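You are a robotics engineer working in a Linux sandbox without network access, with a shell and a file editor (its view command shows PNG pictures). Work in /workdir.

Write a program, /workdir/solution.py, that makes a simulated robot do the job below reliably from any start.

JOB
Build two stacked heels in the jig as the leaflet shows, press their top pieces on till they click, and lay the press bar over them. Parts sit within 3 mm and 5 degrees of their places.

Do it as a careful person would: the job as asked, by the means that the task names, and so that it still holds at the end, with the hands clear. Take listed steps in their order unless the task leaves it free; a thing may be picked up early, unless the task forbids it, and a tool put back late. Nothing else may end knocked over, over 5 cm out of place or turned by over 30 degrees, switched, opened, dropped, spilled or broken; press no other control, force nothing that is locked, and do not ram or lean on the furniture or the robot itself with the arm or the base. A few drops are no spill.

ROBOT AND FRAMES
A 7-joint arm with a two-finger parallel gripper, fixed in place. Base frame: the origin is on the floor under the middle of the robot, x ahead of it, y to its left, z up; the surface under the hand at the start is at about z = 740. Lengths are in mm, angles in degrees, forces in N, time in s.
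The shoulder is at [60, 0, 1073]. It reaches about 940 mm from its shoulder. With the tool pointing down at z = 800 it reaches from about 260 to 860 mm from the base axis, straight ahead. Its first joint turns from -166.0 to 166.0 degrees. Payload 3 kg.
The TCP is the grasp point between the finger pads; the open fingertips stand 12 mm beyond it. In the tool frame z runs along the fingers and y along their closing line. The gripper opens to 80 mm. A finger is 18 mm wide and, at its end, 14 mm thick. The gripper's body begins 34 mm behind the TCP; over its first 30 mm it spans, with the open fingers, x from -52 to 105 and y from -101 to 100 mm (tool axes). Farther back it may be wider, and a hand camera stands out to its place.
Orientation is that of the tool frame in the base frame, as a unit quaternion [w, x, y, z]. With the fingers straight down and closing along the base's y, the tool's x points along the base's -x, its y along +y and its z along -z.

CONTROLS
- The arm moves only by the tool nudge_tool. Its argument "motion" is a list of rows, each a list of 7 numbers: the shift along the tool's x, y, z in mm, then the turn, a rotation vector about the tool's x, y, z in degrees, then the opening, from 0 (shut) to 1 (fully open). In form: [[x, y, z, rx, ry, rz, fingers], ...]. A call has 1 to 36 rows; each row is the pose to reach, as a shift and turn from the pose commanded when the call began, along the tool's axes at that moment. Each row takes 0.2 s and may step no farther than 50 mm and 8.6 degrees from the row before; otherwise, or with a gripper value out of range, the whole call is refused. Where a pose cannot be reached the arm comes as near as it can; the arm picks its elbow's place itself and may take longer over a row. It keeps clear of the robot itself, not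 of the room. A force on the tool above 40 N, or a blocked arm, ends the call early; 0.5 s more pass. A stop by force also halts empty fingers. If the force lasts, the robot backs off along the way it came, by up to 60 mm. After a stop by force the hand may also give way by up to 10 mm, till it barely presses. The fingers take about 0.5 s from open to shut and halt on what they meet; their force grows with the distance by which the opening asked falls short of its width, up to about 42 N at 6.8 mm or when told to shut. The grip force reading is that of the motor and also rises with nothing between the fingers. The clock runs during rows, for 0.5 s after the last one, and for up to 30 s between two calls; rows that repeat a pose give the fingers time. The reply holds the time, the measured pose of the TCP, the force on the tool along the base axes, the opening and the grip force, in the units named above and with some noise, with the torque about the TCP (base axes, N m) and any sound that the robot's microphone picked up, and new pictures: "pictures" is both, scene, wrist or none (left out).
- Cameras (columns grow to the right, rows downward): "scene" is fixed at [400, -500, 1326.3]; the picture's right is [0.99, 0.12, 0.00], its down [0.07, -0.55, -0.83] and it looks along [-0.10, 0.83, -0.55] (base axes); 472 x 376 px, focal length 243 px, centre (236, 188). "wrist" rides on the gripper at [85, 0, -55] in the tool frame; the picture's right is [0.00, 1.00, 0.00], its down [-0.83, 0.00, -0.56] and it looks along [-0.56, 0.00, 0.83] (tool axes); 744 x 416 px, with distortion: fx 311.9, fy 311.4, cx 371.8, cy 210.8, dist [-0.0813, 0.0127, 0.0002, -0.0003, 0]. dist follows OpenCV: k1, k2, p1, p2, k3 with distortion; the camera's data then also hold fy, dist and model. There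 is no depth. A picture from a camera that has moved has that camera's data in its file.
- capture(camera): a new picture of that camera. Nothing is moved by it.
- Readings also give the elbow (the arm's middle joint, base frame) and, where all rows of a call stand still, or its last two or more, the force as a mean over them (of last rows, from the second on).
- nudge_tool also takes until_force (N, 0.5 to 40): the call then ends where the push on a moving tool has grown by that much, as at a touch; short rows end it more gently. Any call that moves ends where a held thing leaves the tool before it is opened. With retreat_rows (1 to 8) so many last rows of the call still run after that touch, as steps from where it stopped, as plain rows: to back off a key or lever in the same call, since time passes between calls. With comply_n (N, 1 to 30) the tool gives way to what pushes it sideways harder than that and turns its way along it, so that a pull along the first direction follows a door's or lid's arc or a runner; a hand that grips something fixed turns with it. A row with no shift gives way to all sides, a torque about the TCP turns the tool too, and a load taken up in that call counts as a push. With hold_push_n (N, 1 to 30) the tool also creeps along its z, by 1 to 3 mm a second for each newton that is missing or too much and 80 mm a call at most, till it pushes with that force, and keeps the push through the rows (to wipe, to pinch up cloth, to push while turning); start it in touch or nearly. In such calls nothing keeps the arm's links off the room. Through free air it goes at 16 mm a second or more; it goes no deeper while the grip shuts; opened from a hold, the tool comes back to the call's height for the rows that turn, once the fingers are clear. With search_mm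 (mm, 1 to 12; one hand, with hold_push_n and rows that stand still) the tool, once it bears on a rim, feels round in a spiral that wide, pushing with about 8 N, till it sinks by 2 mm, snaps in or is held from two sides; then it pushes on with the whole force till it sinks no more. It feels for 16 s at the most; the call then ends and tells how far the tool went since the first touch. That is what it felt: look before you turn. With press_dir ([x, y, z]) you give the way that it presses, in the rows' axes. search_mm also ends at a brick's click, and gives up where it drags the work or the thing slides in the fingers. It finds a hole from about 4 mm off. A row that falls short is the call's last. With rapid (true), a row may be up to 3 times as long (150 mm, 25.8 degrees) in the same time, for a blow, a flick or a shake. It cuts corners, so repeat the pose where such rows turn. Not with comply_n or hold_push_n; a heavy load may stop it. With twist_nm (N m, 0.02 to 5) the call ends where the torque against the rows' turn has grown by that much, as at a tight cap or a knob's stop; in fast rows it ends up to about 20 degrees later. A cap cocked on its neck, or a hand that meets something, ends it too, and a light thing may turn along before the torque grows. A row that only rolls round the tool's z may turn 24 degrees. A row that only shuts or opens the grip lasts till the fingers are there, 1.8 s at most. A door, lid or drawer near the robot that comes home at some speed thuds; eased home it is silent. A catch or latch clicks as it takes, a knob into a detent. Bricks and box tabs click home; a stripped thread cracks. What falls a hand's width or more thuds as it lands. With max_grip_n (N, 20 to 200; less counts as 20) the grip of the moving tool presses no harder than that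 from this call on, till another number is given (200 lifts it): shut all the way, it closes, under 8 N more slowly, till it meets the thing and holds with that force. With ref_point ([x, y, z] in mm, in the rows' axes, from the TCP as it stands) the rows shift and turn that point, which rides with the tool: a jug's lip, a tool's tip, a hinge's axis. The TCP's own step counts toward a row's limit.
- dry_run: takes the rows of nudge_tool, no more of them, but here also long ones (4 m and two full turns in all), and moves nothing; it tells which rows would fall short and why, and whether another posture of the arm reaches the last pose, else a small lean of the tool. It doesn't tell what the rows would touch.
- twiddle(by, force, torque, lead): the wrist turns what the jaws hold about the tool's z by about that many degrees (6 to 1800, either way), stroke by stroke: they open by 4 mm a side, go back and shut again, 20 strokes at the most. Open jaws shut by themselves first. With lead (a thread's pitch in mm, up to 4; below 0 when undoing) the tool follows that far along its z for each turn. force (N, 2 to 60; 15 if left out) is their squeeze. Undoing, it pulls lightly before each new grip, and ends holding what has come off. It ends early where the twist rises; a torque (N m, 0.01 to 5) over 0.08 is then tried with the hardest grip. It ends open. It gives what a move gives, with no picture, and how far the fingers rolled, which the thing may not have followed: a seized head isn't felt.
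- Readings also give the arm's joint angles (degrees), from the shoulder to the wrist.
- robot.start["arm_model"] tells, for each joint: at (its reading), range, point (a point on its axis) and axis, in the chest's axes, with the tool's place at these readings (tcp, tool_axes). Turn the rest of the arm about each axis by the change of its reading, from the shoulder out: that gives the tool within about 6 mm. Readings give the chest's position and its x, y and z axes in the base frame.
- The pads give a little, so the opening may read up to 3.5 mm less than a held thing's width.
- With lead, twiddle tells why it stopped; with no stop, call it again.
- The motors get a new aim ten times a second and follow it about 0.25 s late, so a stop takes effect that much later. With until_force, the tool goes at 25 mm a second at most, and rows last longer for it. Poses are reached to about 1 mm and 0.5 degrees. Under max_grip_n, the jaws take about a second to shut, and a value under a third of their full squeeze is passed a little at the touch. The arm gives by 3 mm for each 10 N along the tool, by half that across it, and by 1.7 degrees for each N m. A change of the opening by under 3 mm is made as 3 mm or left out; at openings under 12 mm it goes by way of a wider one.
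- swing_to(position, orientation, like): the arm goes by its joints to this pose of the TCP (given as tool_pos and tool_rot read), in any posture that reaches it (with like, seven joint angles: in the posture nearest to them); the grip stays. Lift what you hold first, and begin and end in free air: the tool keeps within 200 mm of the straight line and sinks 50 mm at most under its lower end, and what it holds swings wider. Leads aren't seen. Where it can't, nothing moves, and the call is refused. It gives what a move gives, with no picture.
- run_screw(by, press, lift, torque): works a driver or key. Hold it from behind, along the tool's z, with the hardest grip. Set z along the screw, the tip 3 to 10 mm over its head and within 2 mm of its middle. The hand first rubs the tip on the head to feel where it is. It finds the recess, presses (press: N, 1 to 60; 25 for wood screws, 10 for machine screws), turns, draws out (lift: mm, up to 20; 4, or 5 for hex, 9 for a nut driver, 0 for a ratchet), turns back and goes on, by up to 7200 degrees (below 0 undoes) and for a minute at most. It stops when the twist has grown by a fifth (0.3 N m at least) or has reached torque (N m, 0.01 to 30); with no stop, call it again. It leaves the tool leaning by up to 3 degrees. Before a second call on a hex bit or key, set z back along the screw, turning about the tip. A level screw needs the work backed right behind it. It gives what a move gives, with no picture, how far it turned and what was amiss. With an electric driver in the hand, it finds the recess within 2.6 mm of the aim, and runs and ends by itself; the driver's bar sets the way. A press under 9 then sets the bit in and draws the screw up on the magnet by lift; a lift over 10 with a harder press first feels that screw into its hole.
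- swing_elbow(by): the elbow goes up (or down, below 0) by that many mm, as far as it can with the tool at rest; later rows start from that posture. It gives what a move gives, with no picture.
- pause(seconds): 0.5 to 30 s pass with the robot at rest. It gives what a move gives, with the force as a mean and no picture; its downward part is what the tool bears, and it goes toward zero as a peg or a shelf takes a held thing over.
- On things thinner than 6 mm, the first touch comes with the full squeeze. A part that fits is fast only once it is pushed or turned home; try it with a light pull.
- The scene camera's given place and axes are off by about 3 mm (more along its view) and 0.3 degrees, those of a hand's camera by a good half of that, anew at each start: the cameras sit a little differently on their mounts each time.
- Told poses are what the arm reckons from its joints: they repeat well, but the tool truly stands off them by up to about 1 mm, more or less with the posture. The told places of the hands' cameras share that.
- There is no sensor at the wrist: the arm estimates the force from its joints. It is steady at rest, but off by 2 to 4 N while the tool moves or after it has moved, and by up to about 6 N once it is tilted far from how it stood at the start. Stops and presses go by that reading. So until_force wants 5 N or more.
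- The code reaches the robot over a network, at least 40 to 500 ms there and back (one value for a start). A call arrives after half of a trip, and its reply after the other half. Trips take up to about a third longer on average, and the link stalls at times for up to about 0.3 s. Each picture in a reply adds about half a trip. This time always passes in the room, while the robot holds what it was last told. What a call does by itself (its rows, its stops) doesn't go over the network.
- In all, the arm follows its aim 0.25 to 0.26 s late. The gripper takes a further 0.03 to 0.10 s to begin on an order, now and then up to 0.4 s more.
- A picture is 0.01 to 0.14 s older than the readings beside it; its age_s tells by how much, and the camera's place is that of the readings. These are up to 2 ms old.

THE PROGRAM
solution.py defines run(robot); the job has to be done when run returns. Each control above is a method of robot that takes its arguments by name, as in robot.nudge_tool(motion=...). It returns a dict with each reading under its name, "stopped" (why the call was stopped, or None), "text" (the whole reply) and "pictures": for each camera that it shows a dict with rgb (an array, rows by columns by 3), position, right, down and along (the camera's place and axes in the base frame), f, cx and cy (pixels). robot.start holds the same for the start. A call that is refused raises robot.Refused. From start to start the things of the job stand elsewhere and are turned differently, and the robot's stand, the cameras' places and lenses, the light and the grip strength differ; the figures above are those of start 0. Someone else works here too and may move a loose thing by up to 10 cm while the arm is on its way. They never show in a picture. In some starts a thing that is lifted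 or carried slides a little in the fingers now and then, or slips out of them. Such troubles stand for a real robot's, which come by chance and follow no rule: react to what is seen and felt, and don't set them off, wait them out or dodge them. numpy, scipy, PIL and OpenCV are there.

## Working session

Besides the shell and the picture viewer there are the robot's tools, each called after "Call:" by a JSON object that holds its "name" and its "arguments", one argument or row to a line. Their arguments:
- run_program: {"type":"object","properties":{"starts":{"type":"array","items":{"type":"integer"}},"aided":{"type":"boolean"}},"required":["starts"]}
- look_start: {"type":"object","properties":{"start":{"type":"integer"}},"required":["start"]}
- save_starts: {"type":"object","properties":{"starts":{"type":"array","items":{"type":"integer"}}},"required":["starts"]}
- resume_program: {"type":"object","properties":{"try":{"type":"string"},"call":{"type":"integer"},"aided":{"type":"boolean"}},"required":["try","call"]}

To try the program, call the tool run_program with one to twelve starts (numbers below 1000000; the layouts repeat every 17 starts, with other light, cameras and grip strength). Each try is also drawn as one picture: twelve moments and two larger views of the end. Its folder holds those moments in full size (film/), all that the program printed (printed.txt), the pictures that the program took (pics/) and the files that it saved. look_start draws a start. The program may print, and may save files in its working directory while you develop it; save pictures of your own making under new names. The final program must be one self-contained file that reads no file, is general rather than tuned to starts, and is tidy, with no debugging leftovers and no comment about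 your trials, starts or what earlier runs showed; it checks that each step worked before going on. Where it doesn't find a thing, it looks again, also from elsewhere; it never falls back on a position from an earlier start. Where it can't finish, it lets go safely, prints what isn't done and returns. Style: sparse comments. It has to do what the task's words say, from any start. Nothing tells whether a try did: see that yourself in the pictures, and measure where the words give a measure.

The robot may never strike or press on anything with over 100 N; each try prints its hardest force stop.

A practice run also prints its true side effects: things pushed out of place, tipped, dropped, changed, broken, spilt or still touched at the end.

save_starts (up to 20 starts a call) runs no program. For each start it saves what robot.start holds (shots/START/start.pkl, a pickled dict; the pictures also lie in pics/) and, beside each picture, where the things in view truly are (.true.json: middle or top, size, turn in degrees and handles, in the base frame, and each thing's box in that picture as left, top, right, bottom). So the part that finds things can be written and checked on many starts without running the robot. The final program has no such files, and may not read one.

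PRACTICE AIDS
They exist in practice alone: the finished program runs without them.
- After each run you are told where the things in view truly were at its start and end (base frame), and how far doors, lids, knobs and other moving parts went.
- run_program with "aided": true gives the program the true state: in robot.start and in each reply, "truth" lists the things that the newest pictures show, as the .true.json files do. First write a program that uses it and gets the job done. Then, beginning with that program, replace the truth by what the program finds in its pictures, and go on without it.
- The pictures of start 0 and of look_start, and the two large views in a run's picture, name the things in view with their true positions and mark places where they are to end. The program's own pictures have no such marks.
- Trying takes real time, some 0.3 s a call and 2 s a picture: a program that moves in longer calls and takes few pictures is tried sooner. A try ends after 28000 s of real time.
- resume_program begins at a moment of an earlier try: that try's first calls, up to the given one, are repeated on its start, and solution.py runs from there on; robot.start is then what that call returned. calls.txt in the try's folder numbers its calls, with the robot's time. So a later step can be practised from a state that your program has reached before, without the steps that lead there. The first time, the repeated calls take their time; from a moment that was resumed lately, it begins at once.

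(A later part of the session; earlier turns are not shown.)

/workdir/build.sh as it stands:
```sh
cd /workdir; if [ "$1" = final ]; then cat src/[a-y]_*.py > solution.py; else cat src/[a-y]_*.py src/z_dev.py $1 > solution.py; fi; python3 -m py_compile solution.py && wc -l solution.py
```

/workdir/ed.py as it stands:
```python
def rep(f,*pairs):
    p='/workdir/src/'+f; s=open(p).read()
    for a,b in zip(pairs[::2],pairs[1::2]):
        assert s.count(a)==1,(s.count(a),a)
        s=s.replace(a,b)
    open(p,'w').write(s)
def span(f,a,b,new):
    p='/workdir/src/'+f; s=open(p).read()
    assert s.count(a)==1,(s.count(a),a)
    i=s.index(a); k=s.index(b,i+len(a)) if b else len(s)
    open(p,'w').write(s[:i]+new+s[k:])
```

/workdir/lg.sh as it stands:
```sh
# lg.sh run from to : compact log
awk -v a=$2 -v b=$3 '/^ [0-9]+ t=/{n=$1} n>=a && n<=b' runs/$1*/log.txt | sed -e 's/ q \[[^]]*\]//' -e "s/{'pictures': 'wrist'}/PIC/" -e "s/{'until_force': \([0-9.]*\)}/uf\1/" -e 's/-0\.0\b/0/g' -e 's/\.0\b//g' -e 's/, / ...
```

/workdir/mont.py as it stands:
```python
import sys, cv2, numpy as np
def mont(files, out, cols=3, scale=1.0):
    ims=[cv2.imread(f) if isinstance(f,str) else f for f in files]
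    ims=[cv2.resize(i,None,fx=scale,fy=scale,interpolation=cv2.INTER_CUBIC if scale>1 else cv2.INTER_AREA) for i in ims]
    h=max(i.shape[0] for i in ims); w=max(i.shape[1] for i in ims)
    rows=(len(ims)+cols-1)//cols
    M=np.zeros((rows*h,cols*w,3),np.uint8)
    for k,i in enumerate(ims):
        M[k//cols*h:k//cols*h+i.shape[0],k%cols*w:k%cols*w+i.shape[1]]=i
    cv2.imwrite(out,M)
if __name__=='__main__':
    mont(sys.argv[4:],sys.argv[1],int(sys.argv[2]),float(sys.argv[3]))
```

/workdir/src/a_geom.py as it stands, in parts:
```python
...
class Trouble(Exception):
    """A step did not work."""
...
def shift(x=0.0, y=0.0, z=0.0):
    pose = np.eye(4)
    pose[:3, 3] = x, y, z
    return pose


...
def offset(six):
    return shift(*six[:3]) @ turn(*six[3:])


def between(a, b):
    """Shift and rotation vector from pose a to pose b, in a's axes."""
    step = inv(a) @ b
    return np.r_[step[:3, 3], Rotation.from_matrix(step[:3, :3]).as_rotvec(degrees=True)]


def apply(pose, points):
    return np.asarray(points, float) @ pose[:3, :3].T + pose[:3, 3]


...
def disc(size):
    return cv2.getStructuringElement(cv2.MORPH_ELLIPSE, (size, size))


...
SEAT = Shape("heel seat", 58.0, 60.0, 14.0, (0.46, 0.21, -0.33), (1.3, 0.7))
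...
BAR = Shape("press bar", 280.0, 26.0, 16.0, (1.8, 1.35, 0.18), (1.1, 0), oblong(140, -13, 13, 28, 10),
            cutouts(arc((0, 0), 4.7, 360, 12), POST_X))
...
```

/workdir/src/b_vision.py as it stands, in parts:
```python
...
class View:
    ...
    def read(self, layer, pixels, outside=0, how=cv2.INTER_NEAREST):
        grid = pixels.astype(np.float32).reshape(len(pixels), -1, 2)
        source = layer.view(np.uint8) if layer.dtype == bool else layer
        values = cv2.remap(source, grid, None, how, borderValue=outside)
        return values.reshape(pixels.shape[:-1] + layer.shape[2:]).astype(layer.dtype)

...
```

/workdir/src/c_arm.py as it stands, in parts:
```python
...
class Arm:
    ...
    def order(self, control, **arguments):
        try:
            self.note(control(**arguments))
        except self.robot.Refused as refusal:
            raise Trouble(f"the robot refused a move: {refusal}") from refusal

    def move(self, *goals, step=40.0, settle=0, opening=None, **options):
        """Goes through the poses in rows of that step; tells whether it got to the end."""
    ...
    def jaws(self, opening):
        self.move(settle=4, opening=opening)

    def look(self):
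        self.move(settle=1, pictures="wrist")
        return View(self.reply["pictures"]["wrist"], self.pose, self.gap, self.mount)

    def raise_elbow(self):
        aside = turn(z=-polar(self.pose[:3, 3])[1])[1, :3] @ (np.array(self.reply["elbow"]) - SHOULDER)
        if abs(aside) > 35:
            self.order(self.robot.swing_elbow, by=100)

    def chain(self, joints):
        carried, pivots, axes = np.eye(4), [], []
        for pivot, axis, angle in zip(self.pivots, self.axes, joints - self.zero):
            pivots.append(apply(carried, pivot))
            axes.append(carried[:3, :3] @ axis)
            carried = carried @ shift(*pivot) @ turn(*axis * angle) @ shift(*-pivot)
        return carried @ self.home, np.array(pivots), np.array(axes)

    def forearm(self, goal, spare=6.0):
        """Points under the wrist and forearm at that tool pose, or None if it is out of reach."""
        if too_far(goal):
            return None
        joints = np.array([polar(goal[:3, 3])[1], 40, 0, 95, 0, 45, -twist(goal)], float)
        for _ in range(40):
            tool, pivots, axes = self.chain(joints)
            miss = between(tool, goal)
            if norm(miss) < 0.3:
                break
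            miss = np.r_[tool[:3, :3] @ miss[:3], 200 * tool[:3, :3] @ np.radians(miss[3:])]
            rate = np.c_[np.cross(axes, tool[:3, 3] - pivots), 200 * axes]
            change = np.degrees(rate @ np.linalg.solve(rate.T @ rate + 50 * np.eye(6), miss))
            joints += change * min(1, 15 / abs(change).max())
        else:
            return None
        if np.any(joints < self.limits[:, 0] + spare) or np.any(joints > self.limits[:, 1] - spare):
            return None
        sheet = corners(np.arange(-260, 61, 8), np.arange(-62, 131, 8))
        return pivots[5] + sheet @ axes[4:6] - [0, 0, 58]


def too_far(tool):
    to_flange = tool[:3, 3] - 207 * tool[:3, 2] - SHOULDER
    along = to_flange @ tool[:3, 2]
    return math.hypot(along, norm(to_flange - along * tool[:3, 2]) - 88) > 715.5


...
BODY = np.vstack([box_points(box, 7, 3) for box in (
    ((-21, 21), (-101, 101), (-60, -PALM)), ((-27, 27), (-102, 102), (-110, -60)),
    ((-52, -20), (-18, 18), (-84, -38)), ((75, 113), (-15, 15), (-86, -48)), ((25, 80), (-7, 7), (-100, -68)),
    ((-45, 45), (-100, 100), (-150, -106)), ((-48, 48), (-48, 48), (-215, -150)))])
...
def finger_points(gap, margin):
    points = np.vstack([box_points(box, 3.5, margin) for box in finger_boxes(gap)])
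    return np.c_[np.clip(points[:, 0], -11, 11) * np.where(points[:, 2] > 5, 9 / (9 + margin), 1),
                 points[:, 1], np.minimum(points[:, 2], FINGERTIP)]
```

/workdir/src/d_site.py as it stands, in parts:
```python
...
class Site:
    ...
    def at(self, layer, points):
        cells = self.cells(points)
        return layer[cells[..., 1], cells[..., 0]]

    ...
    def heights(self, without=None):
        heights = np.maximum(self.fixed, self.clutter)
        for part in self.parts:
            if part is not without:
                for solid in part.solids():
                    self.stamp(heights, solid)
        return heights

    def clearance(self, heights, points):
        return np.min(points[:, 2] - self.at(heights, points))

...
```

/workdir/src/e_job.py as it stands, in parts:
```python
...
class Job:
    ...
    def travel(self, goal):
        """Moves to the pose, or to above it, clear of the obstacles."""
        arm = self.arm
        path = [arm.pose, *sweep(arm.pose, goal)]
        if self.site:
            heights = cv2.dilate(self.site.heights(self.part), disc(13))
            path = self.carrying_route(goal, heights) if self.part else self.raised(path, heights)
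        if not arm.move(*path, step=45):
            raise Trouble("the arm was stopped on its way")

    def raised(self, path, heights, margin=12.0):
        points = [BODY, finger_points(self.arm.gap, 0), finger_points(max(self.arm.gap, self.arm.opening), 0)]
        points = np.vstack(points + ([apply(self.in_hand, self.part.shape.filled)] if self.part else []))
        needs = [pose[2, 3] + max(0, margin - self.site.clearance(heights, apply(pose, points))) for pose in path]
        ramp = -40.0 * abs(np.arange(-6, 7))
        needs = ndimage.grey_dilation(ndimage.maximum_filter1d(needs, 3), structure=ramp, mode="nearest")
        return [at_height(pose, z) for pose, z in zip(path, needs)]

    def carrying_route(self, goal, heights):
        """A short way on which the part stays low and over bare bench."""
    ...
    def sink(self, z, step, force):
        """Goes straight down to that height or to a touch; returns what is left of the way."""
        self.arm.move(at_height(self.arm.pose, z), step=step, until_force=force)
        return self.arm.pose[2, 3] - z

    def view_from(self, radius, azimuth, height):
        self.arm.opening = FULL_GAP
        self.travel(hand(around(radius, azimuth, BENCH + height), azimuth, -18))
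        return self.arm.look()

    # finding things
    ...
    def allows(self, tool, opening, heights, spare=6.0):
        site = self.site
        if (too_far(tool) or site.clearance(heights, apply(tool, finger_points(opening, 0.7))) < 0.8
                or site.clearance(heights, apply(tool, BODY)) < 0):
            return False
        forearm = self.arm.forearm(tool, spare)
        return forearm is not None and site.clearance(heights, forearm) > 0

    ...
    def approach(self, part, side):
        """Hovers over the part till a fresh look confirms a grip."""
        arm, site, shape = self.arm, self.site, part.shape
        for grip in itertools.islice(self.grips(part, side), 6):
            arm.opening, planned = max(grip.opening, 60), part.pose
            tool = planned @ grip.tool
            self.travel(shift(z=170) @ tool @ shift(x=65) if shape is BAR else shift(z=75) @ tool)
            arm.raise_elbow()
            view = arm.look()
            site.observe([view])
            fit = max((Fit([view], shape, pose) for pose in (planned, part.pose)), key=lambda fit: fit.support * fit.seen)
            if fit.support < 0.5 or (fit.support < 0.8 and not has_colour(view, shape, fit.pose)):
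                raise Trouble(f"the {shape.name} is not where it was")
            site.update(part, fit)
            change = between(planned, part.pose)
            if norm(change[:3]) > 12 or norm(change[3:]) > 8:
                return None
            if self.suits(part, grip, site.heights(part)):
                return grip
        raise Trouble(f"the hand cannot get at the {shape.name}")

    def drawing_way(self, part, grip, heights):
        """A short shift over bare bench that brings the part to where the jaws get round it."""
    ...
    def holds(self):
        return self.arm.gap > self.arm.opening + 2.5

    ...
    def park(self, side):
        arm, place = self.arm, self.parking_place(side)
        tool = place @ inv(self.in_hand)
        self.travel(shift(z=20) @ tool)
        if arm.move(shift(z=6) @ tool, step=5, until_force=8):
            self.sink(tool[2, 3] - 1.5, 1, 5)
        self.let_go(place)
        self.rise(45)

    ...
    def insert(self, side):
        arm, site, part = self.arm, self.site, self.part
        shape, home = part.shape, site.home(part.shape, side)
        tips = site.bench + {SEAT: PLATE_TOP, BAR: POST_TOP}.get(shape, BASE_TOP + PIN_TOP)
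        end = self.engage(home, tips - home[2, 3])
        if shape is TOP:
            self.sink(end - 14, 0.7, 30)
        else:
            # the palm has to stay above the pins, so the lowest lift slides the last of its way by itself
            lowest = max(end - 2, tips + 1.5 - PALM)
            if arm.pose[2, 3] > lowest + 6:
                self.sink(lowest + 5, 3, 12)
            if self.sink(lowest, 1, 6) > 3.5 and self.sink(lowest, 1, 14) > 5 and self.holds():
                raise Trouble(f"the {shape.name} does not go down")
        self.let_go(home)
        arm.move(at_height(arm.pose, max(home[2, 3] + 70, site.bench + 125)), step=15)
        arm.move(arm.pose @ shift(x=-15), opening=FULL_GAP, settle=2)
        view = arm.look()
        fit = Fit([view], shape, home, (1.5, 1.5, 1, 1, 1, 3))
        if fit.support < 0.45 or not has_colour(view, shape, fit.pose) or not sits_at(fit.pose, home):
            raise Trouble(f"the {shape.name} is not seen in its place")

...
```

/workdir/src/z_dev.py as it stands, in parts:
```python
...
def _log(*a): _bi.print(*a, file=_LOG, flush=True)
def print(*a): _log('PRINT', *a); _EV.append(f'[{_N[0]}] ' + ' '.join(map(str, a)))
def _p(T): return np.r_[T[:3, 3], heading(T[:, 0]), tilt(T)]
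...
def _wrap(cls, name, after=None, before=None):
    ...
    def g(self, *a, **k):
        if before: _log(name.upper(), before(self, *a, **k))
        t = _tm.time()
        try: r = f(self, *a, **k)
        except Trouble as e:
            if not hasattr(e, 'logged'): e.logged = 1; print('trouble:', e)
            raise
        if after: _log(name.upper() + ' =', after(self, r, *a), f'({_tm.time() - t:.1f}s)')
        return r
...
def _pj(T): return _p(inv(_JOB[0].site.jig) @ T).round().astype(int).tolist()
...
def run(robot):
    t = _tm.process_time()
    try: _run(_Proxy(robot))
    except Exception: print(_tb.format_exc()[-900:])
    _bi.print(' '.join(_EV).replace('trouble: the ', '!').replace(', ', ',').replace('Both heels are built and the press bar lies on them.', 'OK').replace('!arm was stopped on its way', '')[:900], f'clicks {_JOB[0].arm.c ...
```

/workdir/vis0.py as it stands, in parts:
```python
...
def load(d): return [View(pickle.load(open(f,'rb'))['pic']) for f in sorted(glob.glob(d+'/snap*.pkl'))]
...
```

```bash
cd /workdir && grep -E "^ (3[5-9]|4[0-8]) |APPROACH" runs/019_start49/log.txt | head -17 | cut -c1-400; echo; grep -E "^ (2[5-9]|30) " runs/019_start42/log.txt | cut -c1-500; sh lg.sh 019_start39 266 276 | grep -v "fit check"
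```

```text
 35 t=83.3 32x[-58.7, 311.0, 170.5, -25.1, -4.1, 158.3, 0.8]  -> [470.0, 340.9, 859.4] F [-0.3, 0.7, -2.5] g 60.1 q [44, 17, -4, 130, 2, 31, -165] 
 36 t=84.3 1x[0.0, 0.0, 0.0, 0.0, 0.0, 0.0, 0.8] {'pictures': 'wrist'} -> [469.7, 340.8, 859.5] F [-0.5, 1.0, -2.7] g 60.1 q [44, 17, -4, 130, 2, 31, -165] 
APPROACH = ('heel seat', array([461.81, 337.79, 740.62,  22.34,   0.  ]), ('cost', 0.0, 'w', 5, array([ 9.,  0., 38.]), -180, 'lean', 0)) (10.4s)
 37 t=86.0 3x[0.6, -0.2, 0.0, -0.0, 0.0, 1.2, 0.2]  -> [469.7, 340.8, 859.4] F [-0.4, 1.1, -2.2] g 16.6 q [44, 17, -4, 130, 2, 31, -164] 
 38 t=89.6 14x[0.6, -0.2, 66.8, -0.0, 0.0, 0.3, 0.2] {'until_force': 10} -> [470.8, 341.3, 792.2] F [0.3, 0.2, -0.3] g 16.6 q [44, 26, -3, 129, 4, 23, -166] 
 39 t=91.8 7x[-0.7, -0.2, 13.6, -0.0, 0.0, 0.3, 0.2] {'until_force': 8} -> [470.3, 340.7, 779.0] F [0.0, 0.2, -1.0] g 16.6 q [43, 28, -3, 129, 4, 22, -165] 
 40 t=93.7 4x[0.0, 0.0, 0.0, 0.0, 0.0, 0.0, 0.0]  -> [470.3, 340.7, 779.0] F [0.2, 0.6, -1.2] g 4.9 q [43, 28, -3, 129, 4, 22, -165] 
 41 t=94.9 2x[0.0, 0.0, -20.0, 0.0, 0.0, 0.0, 0.0]  -> [470.1, 341.0, 799.2] F [0.2, 0.6, -3.2] g 4.9 q [43, 25, -3, 129, 3, 24, -165] 
 42 t=95.9 1x[0.0, -0.0, 0.0, -0.0, -0.0, 0.0, 0.0] {'pictures': 'wrist'} -> [470.2, 341.0, 799.0] F [0.3, 0.5, -3.0] g 4.9 q [43, 25, -3, 129, 3, 24, -165] 
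 43 t=102.1 23x[-42.4, 406.0, -9.2, -0.0, -0.2, 112.4, 0.0]  -> [494.0, -55.5, 802.0] F [-4.9, 0.2, -3.1] g 4.4 q [29, 19, -31, 145, 26, 23, -116] stopped in row 22: the force on the tool passed its limit at 96 N (the readings are from after the stop)
 44 t=103.7 4x[-0.0, 0.0, 0.0, -0.0, -0.0, 0.0, 0.0]  -> [493.0, -55.3, 802.6] F [-3.3, -0.3, -3.2] g 4.2 q [29, 19, -31, 145, 26, 22, -116] 
 45 t=105.2 3x[-0.0, 0.7, -15.0, -0.0, -0.0, 0.0, 0.0]  -> [493.1, -55.0, 817.6] F [-1.3, -0.4, -4.7] g 3.9 q [31, 16, -34, 146, 23, 23, -114] 
 46 t=106.3 1x[0.0, 0.0, 0.0, -0.0, -0.0, -0.0, 0.0] {'pictures': 'wrist'} -> [493.1, -55.0, 817.6] F [-1.3, -0.3, -4.7] g 3.9 q [31, 16, -34, 146, 23, 23, -114] 
 47 t=108.3 4x[-0.1, 40.6, 20.2, 2.1, 0.3, 0.0, 0.0]  -> [452.4, -54.8, 799.9] F [-0.5, 0.5, -1.8] g 3.9 q [28, 14, -29, 154, 28, 14, -118] 
 48 t=109.5 3x[-0.0, 0.6, 14.9, 0.1, -0.0, -0.1, 0.0] {'until_force': 8} -> [452.4, -54.4, 798.2] F [-1.5, 1.3, -2.2] g 3.9 q [27, 15, -29, 154, 29, 14, -118] stopped in row 2: TOUCH
APPROACH = ('heel seat', array([447.1 , -47.12, 740.62, -54.24,   0.  ]), ('cost', 0.0, 'w', 5, array([ 9.,  0., 38.]), -180, 'lean', 0)) (5.3s)
APPROACH = ('heel seat', array([ 524.39, -382.41,  740.63,  -76.39,    0.  ]), ('cost', 0.0, 'w', 5, array([-9.,  0., 38.]), 0, 'lean', 0)) (7.2s)

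 25 t=53.3 9x[36.7, 222.2, 12.5, 6.3, 0.1, -18.9, 1.0]  -> [706.6, -68.2, 1029.3] F [-0.4, 0.9, -1.4] g 80.0 q [133, -51, -114, 73, -40, 99, 21] 
 26 t=54.3 1x[0.0, -0.0, 0.0, -0.0, -0.0, -0.0, 1.0] {'pictures': 'wrist'} -> [706.4, -67.6, 1029.3] F [0.1, 1.5, -0.8] g 80.0 q [133, -51, -113, 73, -39, 99, 21] 
 27 t=57.2 9x[37.4, 222.7, 11.0, 6.1, -0.1, -19.0, 1.0]  -> [691.5, 158.5, 1030.5] F [-2.2, 0.0, 0.0] g 80.0 q [152, -54, -110, 72, -42, 101, 22] 
 28 t=58.3 1x[-0.0, 0.0, 0.0, 0.0, -0.0, 0.0, 1.0] {'pictures': 'wrist'} -> [691.0, 158.2, 1029.8] F [-1.8, 1.6, -1.2] g 80.0 q [152, -54, -110, 72, -42, 101, 22] 
 29 t=60.8 9x[37.9, 222.2, 11.6, 6.0, 0.1, -19.0, 1.0]  -> [631.7, 308.8, 1030.4] F [-2.0, 1.8, 0.1] g 80.0 q [163, -67, -93, 71, -59, 110, 29] out of reach, approached as far as the arm can: row 7 (row 7: joint 1 at its end (1 is at the shoulder); short by 8.0 mm and 1.0 degrees)
 30 t=61.8 4x[24.5, -0.2, -76.2, -0.0, 0.0, 0.0, 1.0]  -> [632.5, 307.5, 1035.5] F [-1.0, -0.2, 0.4] g 80.0 q [163, -66, -93, 70, -58, 110, 28] out of reach, approached as far as the arm can: row 1 (row 1: joint 1 at its end (1 is at the shoulder); short by 15.0 mm and 0.0 degrees)
 266 24x[25.9 -443.2 -73.9 0.2 0.1 -67.3 0.4] -> [480.7 423.3 848.9] F [-1.8 0.5 0.8] g 45.4 
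 267 1x[0 0 0 0 0 0 0.4] PIC -> [480.9 423.2 848.7] F [-1.7 0.5 0.9] g 45.4 
 truth heel lift 44 [-58.67 4.48 97.98] yaw -1 tilt 1 [834 844]
 268 5x[0.6 -0.3 14.2 -0.1 -0.2 -0.3 0.4] uf8 -> [481.5 422.8 834.5] F [0.3 0.2 1.5] g 45.4 
 269 11x[0 0.1 11 0 0 0 0.4] uf8 -> [481.8 423.1 824.1] F [0.1 0.4 0.9] g 45.4 
 270 5x[0.1 0.1 13.6 0 0 0 0.4] uf12 -> [482.1 422.9 812.1] F [-0.2 -2 5.6] g 45 
 271 7x[0 0 6.6 0 0 0 0.4] uf6 -> [482.3 423.2 812.2] F [0.3 -0.6 2.9] g 45 row 4: TOUCH
 272 7x[0 0 6.7 0 0 0 0.4] uf14 -> [482.4 423.3 811.9] F [0.2 -0.5 2] g 45 row 7: TOUCH
PRINT trouble: the cream lift does not go down
 273 4x[0 0 0 0 0 0 0.4] -> [481.7 422.5 812] F [0.1 0.8 0.6] g 45 
 274 3x[-0.1 -0.2 -32.7 0 0 0 0.4] -> [481.9 423.1 844.2] F [0 1.1 0] g 45 
 275 1x[0 0 0 0 0 0 0.4] PIC -> [481.9 423 844.1] F [0.1 1 0] g 45 
 truth heel lift 44 [-56.55 5.19 88.98] yaw -1 tilt 0 [825 834]
PRINT slide crea [1 0 -5 0 0 -2]
PARKING_PLACE = [359. 478.81 741.02 -46.48 0. ] (0.1s)
 276 10x[-127.2 43.2 11.8 0.4 0.5 0 0.4] -> [361.6 482.8 832.6] F [1.2 0.2 -2.1] g 45 
```

View /workdir/runs/019_start49/film.png

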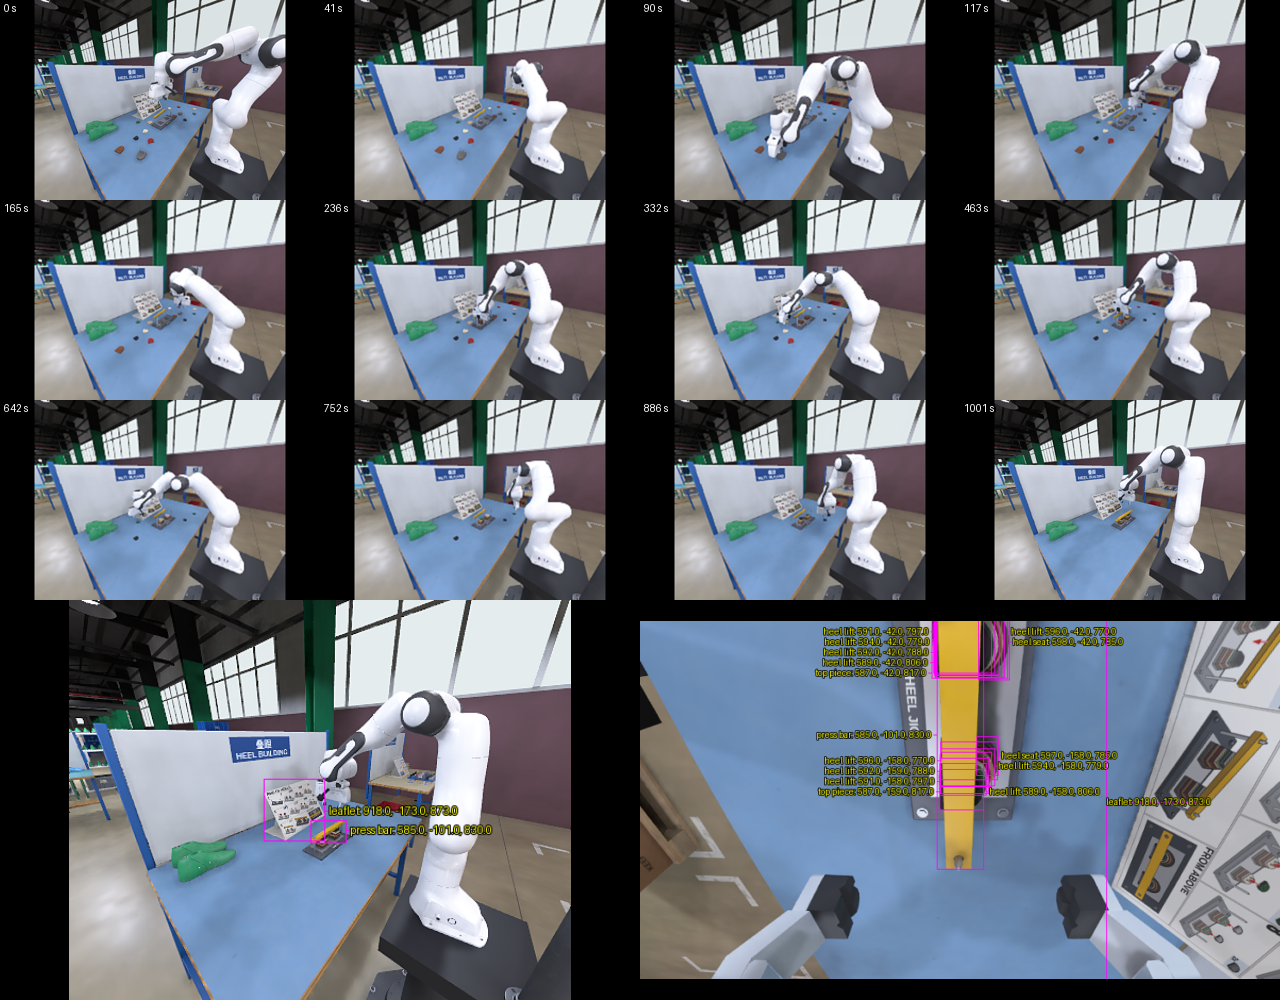

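```bash
cd /workdir && grep -E "^ [0-9]+ t=" runs/019_start42/log.txt | grep -v pictures | sed -e 's/^ \([0-9]*\) .*-> \(\[[^]]*\]\).* q \(\[[^]]*\]\).*/\1 \2 \3/' | head -16; python3 - <<'E'
import re,glob,numpy as np
for f in sorted(glob.glob('/workdir/runs/01[5-9]*/log.txt')):
    Q=np.array([[int(m[0])]+eval(m[1]) for m in re.findall(r'^ (\d+) t=.* q (\[[^]]*\])',open(f).read(),re.M)])
    i=abs(Q[:,3]).argmax(); print(f.split('/')[3],'min q2',Q[:,2].min(),'max|q3|',Q[i].tolist(), 'after survey', abs(Q[Q[:,0]>36,3]).max() if Q[-1,0]>36 else '')
E
```

```text
1 [465.5, -356.5, 1070.1] [6, 15, -52, 103, 10, 85, -8]
3 [606.1, -153.4, 1000.6] [19, 22, -39, 102, 12, 78, -9]
5 [595.8, -195.6, 913.5] [4, 17, -24, 122, 10, 41, -117]
7 [595.1, -133.1, 913.6] [26, 16, -35, 128, -26, 37, -77]
9 [550.0, -150.8, 913.7] [21, 10, -37, 134, 9, 38, -24]
11 [599.3, -166.7, 913.8] [13, 28, -40, 109, 38, 71, 28]
13 [583.6, -107.2, 913.9] [38, 17, -50, 129, 20, 40, 49]
15 [428.5, -220.5, 1039.7] [31, -15, -59, 129, -11, 77, 10]
17 [267.9, -375.5, 1040.0] [12, -22, -68, 129, -18, 79, 16]
19 [325.7, -593.6, 1030.2] [77, -46, -123, 73, -32, 97, 17]
21 [512.1, -468.8, 1030.9] [96, -48, -119, 73, -35, 97, 19]
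23 [644.4, -284.0, 1030.1] [114, -49, -116, 73, -37, 98, 20]
25 [706.6, -68.2, 1029.3] [133, -51, -114, 73, -40, 99, 21]
27 [691.5, 158.5, 1030.5] [152, -54, -110, 72, -42, 101, 22]
29 [631.7, 308.8, 1030.4] [163, -67, -93, 71, -59, 110, 29]
30 [632.5, 307.5, 1035.5] [163, -66, -93, 70, -58, 110, 28]
015_start0 min q2 -9 max|q3| [266, 56, 29, -40, 102, 17, 74, -12] after survey 40
015_start1 min q2 -8 max|q3| [69, 59, 25, -39, 125, 27, 37, 90] after survey 39
015_start5 min q2 -8 max|q3| [321, 55, 33, -50, 101, 23, 76, -15] after survey 50
015_start8 min q2 -19 max|q3| [17, 9, -19, -66, 128, -15, 78, 13] after survey 48
016_start0 min q2 -9 max|q3| [17, 32, -9, -36, 129, -4, 76, 3] after survey 32
016_start1 min q2 -11 max|q3| [177, 92, 30, -66, 146, 56, 34, 61] after survey 66
016_start10 min q2 -9 max|q3| [405, 45, 66, 43, 63, -43, 65, -157] after survey 43
016_start5 min q2 -8 max|q3| [251, -23, 15, 72, 158, -42, 21, -165] after survey 72
016_start8 min q2 -19 max|q3| [17, 8, -19, -65, 128, -15, 78, 13] after survey 58
016_start9 min q2 -8 max|q3| [362, 73, 44, -46, 100, 40, 53, 53] after survey 46
017_start0 min q2 23 max|q3| [5, 44, 36, -13, 81, 7, 80, -4] after survey 
018_start0 min q2 -9 max|q3| [17, 32, -9, -36, 129, -4, 76, 4] after survey 36
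018_start11 min q2 -9 max|q3| [55, 85, -4, -54, 162, -11, 20, 4] after survey 54
018_start12 min q2 -11 max|q3| [17, 32, -9, -36, 129, -4, 76, 4] after survey 35
018_start13 min q2 -9 max|q3| [83, 92, 37, -50, 115, 39, 46, 64] after survey 50
018_start15 min q2 -17 max|q3| [17, 11, -17, -63, 129, -13, 77, 12] after survey 63
018_start16 min q2 -9 max|q3| [141, 57, 26, -48, 127, 33, 38, 75] after survey 48
018_start5 min q2 -8 max|q3| [255, -16, 10, 67, 160, -30, 18, -174] after survey 67
018_start8 min q2 -18 max|q3| [17, 8, -18, -65, 128, -14, 78, 13] after survey 50
019_start34 min q2 -10 max|q3| [17, 44, -10, -47, 128, -6, 77, 6] after survey 42
019_start36 min q2 -10 max|q3| [100, 85, 35, -47, 115, 37, 45, 60] after survey 47
019_start37 min q2 -17 max|q3| [192, -17, 77, -52, 46, 52, 65, 10] after survey 52
019_start39 min q2 -9 max|q3| [344, 0, 5, 55, 161, -14, 16, -186] after survey 55
019_start42 min q2 -67 max|q3| [19, 77, -46, -123, 73, -32, 97, 17] after survey 
019_start49 min q2 -20 max|q3| [74, 20, 52, -64, 113, 59, 56, 1] after survey 64
```

```bash
cd /workdir && python3 - <<'E'
from ed import *
span('c_arm.py','    def raise_elbow(self):','    def chain(','''    def raise_elbow(self):
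        """Brings the elbow back over the hand, in steps so small that the tool stays put."""
        upright = self.posture(self.pose, 2)
        place = {"position": self.reply["tool_pos"], "orientation": self.reply["tool_rot"]}
        for allowed in (20, 10, 10, 10, 10) if upright is not None else ():
            joints = np.array(self.reply["joint angles"])
            off = abs(upright - joints).max()
            if off < allowed:
                break
            with contextlib.suppress(Trouble):
                self.order(self.robot.swing_to, **place, like=(joints + (upright - joints) * min(1, 22 / off)).tolist())

''')
span('c_arm.py','    def forearm(self, goal, spare=6.0):','        if too_far(goal):','''    def posture(self, goal, spare):
        """The joint angles for that tool pose with the elbow up, or None if it is out of reach."""
''')
rep('c_arm.py','''            return None
        sheet =''','''            return None
        return joints

    def forearm(self, joints):
        _, pivots, axes = self.chain(joints)
        sheet =''',
'''            rate = np.c_[np.cross(axes, tool[:3, 3] - pivots), 200 * axes]
''','''            rate = np.c_[np.cross(axes, tool[:3, 3] - pivots), 200 * axes]
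            rate[2] = 0
''')
rep('e_job.py','''        forearm = self.arm.forearm(tool, spare)
        return forearm is not None and site.clearance(heights, forearm) > 0''','''        joints = self.arm.posture(tool, spare)
        return joints is not None and site.clearance(heights, self.arm.forearm(joints)) > 0''',
'''azimuth, -18))
''','''azimuth, -18))
        self.arm.raise_elbow()
''')
E
cat > t6.py <<'E'
from dv import *
class R: start=pickle.load(open('/workdir/shots/0/start.pkl','rb'))
a=Arm(R); print(a.limits)
for q in ([6,15,-52,103,10,85,-8],[31,-15,-59,129,-11,77,10],[92,30,-66,146,56,34,61],[-17,77,-52,46,52,65,10],[-23,15,72,158,-42,21,-165],[73,44,-46,100,40,53,53]):
    q=np.array(q,float); T=a.chain(q)[0]; u=a.posture(T,2)
    if u is None: print(q,None); continue
    print(q,u.round(),'whole swing dev',(a.chain((q+u)/2)[0]-T)[:3,3].round(), 'per 22:', ((a.chain((q+u)/2)[0]-T)[:3,3]*(22/abs(u-q).max())**2).round(1))
E
python3 t6.py
```

```text
[[-164.  164.]
 [ -99.   99.]
 [-164.  164.]
 [   6.  174.]
 [-164.  164.]
 [ -33.  179.]
 [-209.  119.]]
[  6.  15. -52. 103.  10.  85.  -8.] [-41.  10.   0. 103.  -0.  84.  -0.] whole swing dev [ -1.  -0. -14.] per 22: [-0.2 -0.1 -2.5]
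[ 31. -15. -59. 129. -11.  77.  10.] [-31.  -7.   0. 129.   0.  76.  -0.] whole swing dev [-1. -1. 17.] per 22: [-0.1 -0.2  2.2]
[ 92.  30. -66. 146.  56.  34.  61.] [ 18.  10.   0. 150.   1.  20.  99.] whole swing dev [-30. -18. -44.] per 22: [-2.6 -1.6 -3.9]
[-17.  77. -52.  46.  52.  65.  10.] [-39.  66.   0.  49.  -4.  57.  26.] whole swing dev [-26.  -7. -35.] per 22: [-4.  -1.  -5.4]
[ -23.   15.   72.  158.  -42.   21. -165.] [  58.    3.    0.  161.    1.   15. -195.] whole swing dev [ -8. -15. -25.] per 22: [-0.6 -1.1 -1.8]
[ 73.  44. -46. 100.  40.  53.  53.] [ 33.  33.   0. 102.   1.  44.  76.] whole swing dev [ -8. -16. -33.] per 22: [-1.7 -3.6 -7.6]
```

```bash
cd /workdir && python3 - <<'E'
from ed import *
rep('e_job.py','''azimuth, -18))
        self.arm.raise_elbow()
''','''azimuth, -18))
''','''            arm.raise_elbow()
            view = arm.look()''','''            view = arm.look()''',
'''            raise Trouble("the arm was stopped on its way")
''','''            raise Trouble("the arm was stopped on its way")
        if not self.part:
            arm.raise_elbow()
''',
'''self.sink(lowest, 1, 14) > 5 and self.holds():''','''self.sink(lowest, 1, 14) > 8 and shape is BAR:''',
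'''        self.travel(shift(z=20) @ tool)
''','''        self.travel(shift(z=max(20, self.sag())) @ tool)
''')
span('e_job.py','    def raised(self','        ramp =','''    def sag(self):
        """How far the part could slide down before it leaves the fingers."""
        return 44 if self.part.shape is SEAT else self.part.shape.thick + 3

    def raised(self, path, heights):
        site, arm = self.site, self.arm
        points = np.vstack([BODY, finger_points(arm.gap, 0), finger_points(max(arm.gap, arm.opening), 0)])
        needs = []
        for pose in path:
            lack = max(0, 12 - site.clearance(heights, apply(pose, points)))
            if self.part:
                held = apply(pose @ self.in_hand, self.part.shape.filled)
                below = site.at(heights, held)
                lack = max(lack, np.max(below + np.where(below > site.bench + 1, self.sag(), 12) - held[:, 2]))
            needs.append(pose[2, 3] + lack)
''')
rep('z_dev.py',".replace('!arm was stopped on its way', '')","")
rep('z_dev.py',"            if not hasattr(e, 'logged'): e.logged = 1; print('trouble:', e)","            if not hasattr(e, 'logged') and not (_EV and 'SLIP' in _EV[-1]): print('trouble:', e)\n            e.logged = 1")
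E
sh build.sh
```

```text
1301 solution.py
```

Call:
{"name": "run_program", "arguments": {
  "starts": [42,49,35,38,40,41],
  "aided": true
}}

```text
start 42: the program ran to its end; ended at 925 s after 419 calls; force stops 0; side effects: none; picture: runs/020_start42/film.png
truly, at the start (base frame, mm): heel seat middle [523.0, 384.0, 773.0], turned -107.0 degrees; heel lift middle [644.0, 152.0, 744.0], turned -179.0 degrees; heel lift middle [489.0, 243.0, 744.0], turned -85.0 degrees; heel lift middle [423.0, 89.0, 744.0], turned -148.0 degrees; heel lift middle [700.0, 270.0, 744.0], turned -96.0 degrees; heel lift middle [784.0, -62.0, 744.0], turned -72.0 degrees; heel seat middle [760.0, -323.0, 773.0], turned -137.0 degrees; heel lift middle [586.0, -328.0, 744.0], turned 102.0 degrees; heel lift middle [418.0, -585.0, 744.0], turned -95.0 degrees; heel lift middle [652.0, -469.0, 744.0], turned -164.0 degrees; heel lift middle [509.0, -562.0, 744.0], turned -154.0 degrees; heel lift middle [768.0, -511.0, 744.0], turned -23.0 degrees; press bar middle [684.0, -170.0, 748.0], turned -90.0 degrees; top piece middle [611.0, 62.0, 745.0], turned -81.0 degrees; top piece middle [574.0, -473.0, 745.0], turned -168.0 degrees
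truly, at the end (base frame, mm): heel seat middle [598.0, -92.0, 785.0], turned -90.0 degrees; heel lift middle [596.0, -92.0, 770.0], turned -90.0 degrees; heel lift middle [594.0, -92.0, 779.0], turned -90.0 degrees; heel lift middle [593.0, -92.0, 788.0], turned -90.0 degrees; heel lift middle [591.0, -92.0, 797.0], turned -90.0 degrees; heel lift middle [589.0, -92.0, 806.0], turned -90.0 degrees; heel seat middle [598.0, -208.0, 785.0], turned -89.0 degrees; heel lift middle [596.0, -209.0, 770.0], turned -89.0 degrees; heel lift middle [595.0, -209.0, 779.0], turned -89.0 degrees; heel lift middle [593.0, -209.0, 788.0], turned -89.0 degrees; heel lift middle [591.0, -209.0, 797.0], turned -89.0 degrees; heel lift middle [589.0, -209.0, 806.0], turned -88.0 degrees; press bar middle [585.0, -151.0, 830.0], turned -90.0 degrees; top piece middle [587.0, -92.0, 817.0], turned -90.0 degrees; top piece middle [587.0, -209.0, 817.0], turned -89.0 degrees; leaflet middle [943.0, -141.0, 873.0], turned -95.0 degrees
[387] DRAW [419] OK clicks 2 cpu 30s

start 49: the program ran to its end; ended at 1058 s after 488 calls; force stops 0; side effects: none; picture: runs/020_start49/film.png
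truly, at the start (base frame, mm): heel seat middle [458.0, 349.0, 773.0], turned 22.0 degrees; heel lift middle [622.0, 410.0, 744.0], turned -166.0 degrees; heel lift middle [701.0, 11.0, 744.0], turned -177.0 degrees; heel lift middle [506.0, 204.0, 744.0], turned -127.0 degrees; heel lift middle [629.0, 147.0, 744.0], turned 123.0 degrees; heel lift middle [812.0, 93.0, 744.0], turned -5.0 degrees; heel seat middle [537.0, -379.0, 773.0], turned -77.0 degrees; heel lift middle [560.0, -277.0, 744.0], turned 14.0 degrees; heel lift middle [659.0, -567.0, 744.0], turned 21.0 degrees; heel lift middle [739.0, -439.0, 744.0], turned 29.0 degrees; press bar middle [746.0, -222.0, 748.0], turned 97.0 degrees; top piece middle [622.0, 263.0, 745.0], turned 88.0 degrees; top piece middle [424.0, -281.0, 745.0], turned -154.0 degrees
truly, at the end (base frame, mm): heel seat middle [597.0, -43.0, 785.0], turned -90.0 degrees; heel lift middle [595.0, -43.0, 770.0], turned -91.0 degrees; heel lift middle [594.0, -43.0, 779.0], turned -90.0 degrees; heel lift middle [592.0, -43.0, 788.0], turned -91.0 degrees; heel lift middle [590.0, -42.0, 797.0], turned -90.0 degrees; heel lift middle [588.0, -42.0, 806.0], turned -90.0 degrees; heel seat middle [598.0, -158.0, 785.0], turned -90.0 degrees; heel lift middle [596.0, -158.0, 770.0], turned -90.0 degrees; heel lift middle [595.0, -159.0, 779.0], turned -90.0 degrees; heel lift middle [592.0, -158.0, 788.0], turned -90.0 degrees; heel lift middle [591.0, -159.0, 797.0], turned -90.0 degrees; heel lift middle [589.0, -158.0, 806.0], turned -89.0 degrees; press bar middle [585.0, -101.0, 830.0], turned 90.0 degrees; top piece middle [587.0, -43.0, 817.0], turned -89.0 degrees; top piece middle [587.0, -158.0, 817.0], turned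 -90.0 degrees; leaflet middle [918.0, -173.0, 873.0], turned -85.0 degrees
[45] !heel seat has shifted in the fingers [48] slide heel [10,2,-6,0,3,1] [379] SLIP top piece [-318.   99.   34.] [396] SLIP top piece [-331.   81.   35.] [415] slide top  [-4,0,-2,0,-3,0] [456] DRAW [488] OK clicks 2 cpu 36s

start 35: the program ran to its end; ended at 705 s after 368 calls; force stops 0; side effects: none; picture: runs/020_start35/film.png
truly, at the start (base frame, mm): heel seat middle [385.0, 713.0, 773.0], turned -28.0 degrees; heel lift middle [458.0, 572.0, 744.0], turned 126.0 degrees; heel lift middle [687.0, 618.0, 744.0], turned 59.0 degrees; heel lift middle [482.0, 296.0, 744.0], turned -59.0 degrees; heel lift middle [441.0, 453.0, 744.0], turned 16.0 degrees; heel lift middle [666.0, 492.0, 744.0], turned -78.0 degrees; heel seat middle [742.0, 63.0, 773.0], turned 32.0 degrees; heel lift middle [666.0, -74.0, 744.0], turned 139.0 degrees; heel lift middle [370.0, 53.0, 744.0], turned 162.0 degrees; heel lift middle [636.0, -284.0, 744.0], turned -32.0 degrees; heel lift middle [521.0, -7.0, 744.0], turned 96.0 degrees; heel lift middle [360.0, 174.0, 744.0], turned 86.0 degrees; press bar middle [720.0, 263.0, 748.0], turned -87.0 degrees; top piece middle [592.0, 483.0, 745.0], turned -28.0 degrees; top piece middle [520.0, -188.0, 745.0], turned 173.0 degrees
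truly, at the end (base frame, mm): heel seat middle [597.0, 308.0, 785.0], turned -90.0 degrees; heel lift middle [595.0, 308.0, 770.0], turned -90.0 degrees; heel lift middle [593.0, 309.0, 779.0], turned -90.0 degrees; heel lift middle [592.0, 309.0, 788.0], turned -90.0 degrees; heel lift middle [590.0, 309.0, 797.0], turned -90.0 degrees; heel lift middle [588.0, 308.0, 806.0], turned -93.0 degrees; heel seat middle [597.0, 192.0, 785.0], turned -90.0 degrees; heel lift middle [595.0, 191.0, 770.0], turned -90.0 degrees; heel lift middle [594.0, 191.0, 779.0], turned -90.0 degrees; heel lift middle [592.0, 192.0, 788.0], turned -90.0 degrees; heel lift middle [590.0, 192.0, 797.0], turned -90.0 degrees; heel lift middle [589.0, 192.0, 806.0], turned -89.0 degrees; press bar middle [585.0, 250.0, 830.0], turned -90.0 degrees; top piece middle [586.0, 308.0, 817.0], turned -89.0 degrees; top piece middle [587.0, 192.0, 817.0], turned -90.0 degrees; leaflet middle [932.0, 210.0, 873.0], turned -93.0 degrees
[54] blocked heel [368] OK clicks 2 cpu 26s

start 38: the program ran to its end; ended at 1004 s after 443 calls; force stops 0; side effects: none; picture: runs/020_start38/film.png
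truly, at the start (base frame, mm): heel seat middle [622.0, 256.0, 773.0], turned 82.0 degrees; heel lift middle [441.0, 405.0, 744.0], turned 158.0 degrees; heel lift middle [721.0, 419.0, 744.0], turned -113.0 degrees; heel lift middle [772.0, 315.0, 744.0], turned 10.0 degrees; heel lift middle [552.0, 573.0, 744.0], turned -135.0 degrees; heel lift middle [433.0, 97.0, 744.0], turned 55.0 degrees; heel seat middle [644.0, -192.0, 773.0], turned -159.0 degrees; heel lift middle [868.0, -229.0, 744.0], turned -162.0 degrees; heel lift middle [359.0, -365.0, 744.0], turned 133.0 degrees; heel lift middle [433.0, -254.0, 744.0], turned 146.0 degrees; heel lift middle [546.0, -427.0, 744.0], turned 63.0 degrees; heel lift middle [437.0, -429.0, 744.0], turned 9.0 degrees; press bar middle [757.0, -90.0, 748.0], turned 83.0 degrees; top piece middle [572.0, 350.0, 745.0], turned -2.0 degrees; top piece middle [542.0, -282.0, 745.0], turned 110.0 degrees
truly, at the end (base frame, mm): heel seat middle [597.0, 58.0, 785.0], turned -91.0 degrees; heel lift middle [596.0, 59.0, 770.0], turned -91.0 degrees; heel lift middle [595.0, 59.0, 779.0], turned -91.0 degrees; heel lift middle [593.0, 59.0, 788.0], turned -91.0 degrees; heel lift middle [590.0, 59.0, 797.0], turned -91.0 degrees; heel lift middle [589.0, 58.0, 806.0], turned -91.0 degrees; heel seat middle [597.0, -58.0, 785.0], turned -89.0 degrees; heel lift middle [596.0, -59.0, 770.0], turned -91.0 degrees; heel lift middle [594.0, -59.0, 779.0], turned -89.0 degrees; heel lift middle [593.0, -59.0, 788.0], turned -90.0 degrees; heel lift middle [591.0, -59.0, 797.0], turned -89.0 degrees; heel lift middle [589.0, -59.0, 806.0], turned -89.0 degrees; press bar middle [586.0, -1.0, 830.0], turned 90.0 degrees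; top piece middle [587.0, 58.0, 817.0], turned -91.0 degrees; top piece middle [587.0, -59.0, 817.0], turned -91.0 degrees; leaflet middle [922.0, 123.0, 873.0], turned -92.0 degrees
[348] SLIP top piece [-159.  -89.   76.] [430] slide pres [0,0,-2,0,0,0] [443] OK clicks 2 cpu 33s

start 40: the program ran to its end; ended at 819 s after 356 calls; force stops 0; side effects: none; picture: runs/020_start40/film.png
truly, at the start (base frame, mm): heel seat middle [512.0, 445.0, 773.0], turned -97.0 degrees; heel lift middle [616.0, 402.0, 744.0], turned 140.0 degrees; heel lift middle [705.0, 187.0, 744.0], turned -55.0 degrees; heel lift middle [377.0, 177.0, 744.0], turned 1.0 degrees; heel lift middle [494.0, 156.0, 744.0], turned 24.0 degrees; heel lift middle [632.0, 274.0, 744.0], turned -12.0 degrees; heel seat middle [400.0, -291.0, 773.0], turned 36.0 degrees; heel lift middle [455.0, 19.0, 744.0], turned -146.0 degrees; heel lift middle [539.0, -557.0, 744.0], turned -98.0 degrees; heel lift middle [505.0, -197.0, 744.0], turned 127.0 degrees; heel lift middle [635.0, -306.0, 744.0], turned 80.0 degrees; heel lift middle [393.0, -192.0, 744.0], turned 166.0 degrees; press bar middle [732.0, -210.0, 748.0], turned -92.0 degrees; top piece middle [742.0, 388.0, 745.0], turned -34.0 degrees; top piece middle [732.0, 108.0, 745.0], turned -27.0 degrees
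truly, at the end (base frame, mm): heel seat middle [598.0, 58.0, 785.0], turned -91.0 degrees; heel lift middle [596.0, 58.0, 770.0], turned -91.0 degrees; heel lift middle [594.0, 59.0, 779.0], turned -91.0 degrees; heel lift middle [593.0, 58.0, 788.0], turned -91.0 degrees; heel lift middle [591.0, 59.0, 797.0], turned -91.0 degrees; heel lift middle [589.0, 58.0, 806.0], turned -91.0 degrees; heel seat middle [598.0, -58.0, 785.0], turned -90.0 degrees; heel lift middle [596.0, -59.0, 770.0], turned -90.0 degrees; heel lift middle [594.0, -59.0, 779.0], turned -90.0 degrees; heel lift middle [592.0, -58.0, 788.0], turned -90.0 degrees; heel lift middle [590.0, -58.0, 797.0], turned -90.0 degrees; heel lift middle [588.0, -58.0, 806.0], turned -90.0 degrees; press bar middle [585.0, -1.0, 830.0], turned -90.0 degrees; top piece middle [587.0, 58.0, 817.0], turned -90.0 degrees; top piece middle [587.0, -58.0, 817.0], turned -90.0 degrees; leaflet middle [951.0, -45.0, 873.0], turned -87.0 degrees
[309] slide top  [2,-1,1,0,-2,0] [311] slide top  [-2,1,-1,0,2,0] [329] slide top  [-1,1,-1,0,-4,0] [356] OK clicks 2 cpu 26s

start 41: the program ran to its end; ended at 732 s after 372 calls; force stops 0; side effects: none; picture: runs/020_start41/film.png
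truly, at the start (base frame, mm): heel seat middle [307.0, 756.0, 773.0], turned -177.0 degrees; heel lift middle [52.0, 754.0, 744.0], turned 33.0 degrees; heel lift middle [224.0, 490.0, 744.0], turned -83.0 degrees; heel lift middle [375.0, 671.0, 744.0], turned 131.0 degrees; heel lift middle [271.0, 414.0, 744.0], turned -107.0 degrees; heel lift middle [209.0, 736.0, 744.0], turned -42.0 degrees; heel seat middle [379.0, 357.0, 773.0], turned -164.0 degrees; heel lift middle [796.0, 438.0, 744.0], turned -1.0 degrees; heel lift middle [599.0, 339.0, 744.0], turned -121.0 degrees; heel lift middle [820.0, 203.0, 744.0], turned 13.0 degrees; heel lift middle [686.0, 290.0, 744.0], turned 1.0 degrees; heel lift middle [485.0, 177.0, 744.0], turned 26.0 degrees; press bar middle [552.0, 552.0, 748.0], turned 153.0 degrees; top piece middle [254.0, 602.0, 745.0], turned 166.0 degrees; top piece middle [729.0, 378.0, 745.0], turned -162.0 degrees
truly, at the end (base frame, mm): heel seat middle [417.0, 499.0, 785.0], turned -46.0 degrees; heel lift middle [415.0, 498.0, 770.0], turned -47.0 degrees; heel lift middle [414.0, 497.0, 779.0], turned -46.0 degrees; heel lift middle [413.0, 496.0, 788.0], turned -46.0 degrees; heel lift middle [412.0, 495.0, 797.0], turned -46.0 degrees; heel lift middle [410.0, 493.0, 806.0], turned -46.0 degrees; heel seat middle [499.0, 417.0, 785.0], turned -44.0 degrees; heel lift middle [498.0, 416.0, 770.0], turned -45.0 degrees; heel lift middle [497.0, 415.0, 779.0], turned -44.0 degrees; heel lift middle [496.0, 413.0, 788.0], turned -44.0 degrees; heel lift middle [495.0, 412.0, 797.0], turned -44.0 degrees; heel lift middle [493.0, 410.0, 806.0], turned -44.0 degrees; press bar middle [449.0, 449.0, 830.0], turned 135.0 degrees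; top piece middle [409.0, 492.0, 817.0], turned -44.0 degrees; top piece middle [492.0, 409.0, 817.0], turned -45.0 degrees; leaflet middle [684.0, 728.0, 873.0], turned -40.0 degrees
[116] slide brow [3,1,0,0,0,10] [325] slide top  [-1,0,0,0,-3,-1] [372] OK clicks 2 cpu 27s
```

```bash
cd /workdir && cp -r src src_v1 && cat > x3.py <<'E'

_tr = Job.travel; _done = set(); _rng = []
def _travel(self, goal):
    if not _rng: _rng.append(np.random.default_rng(int(self.arm.reply['pictures']['wrist']['rgb'].sum())))
    rng = _rng[0]
    if self.part and _tb.extract_stack(limit=2)[0].name == 'engage' and id(self.part) not in _done:
        _done.add(id(self.part))
        if rng.random() < _P(self.part.shape):
            path = self.carrying_route(goal, cv2.dilate(self.site.heights(self.part), disc(13)))
            k = max(1, len(path) - int(rng.integers(1, 4)))
            end = path[k - 1] @ offset(between(path[k - 1], path[k]) * rng.random())
            o = self.arm.opening
            if self.arm.move(*path[:k], end, step=45):
                self.arm.move(end, opening=self.grip.width + 6, settle=2); self.arm.jaws(o)
            print('SLIP*', self.part.shape.name[:4], _pj(end @ self.in_hand)[:3])
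            raise Trouble('x')
    return _tr(self, goal)
Job.travel = _travel
_P = lambda shape: 0.5
E
python3 - <<'E'
from ed import *
rep('z_dev.py',"def print(*a): _log('PRINT', *a); _EV.append(f'[{_N[0]}] ' + ' '.join(map(str, a)))","""_CNT = {}
def print(*a):
    _log('PRINT', *a); s = ' '.join(map(str, a)); _CNT[s[:22]] = _CNT.get(s[:22], 0) + 1
    if _CNT[s[:22]] < 3: _EV.append(f'[{_N[0]}] ' + (s[:60] if s.startswith('Not fitted') else s))""")
E
sh build.sh x3.py
```

```text
1323 solution.py
```

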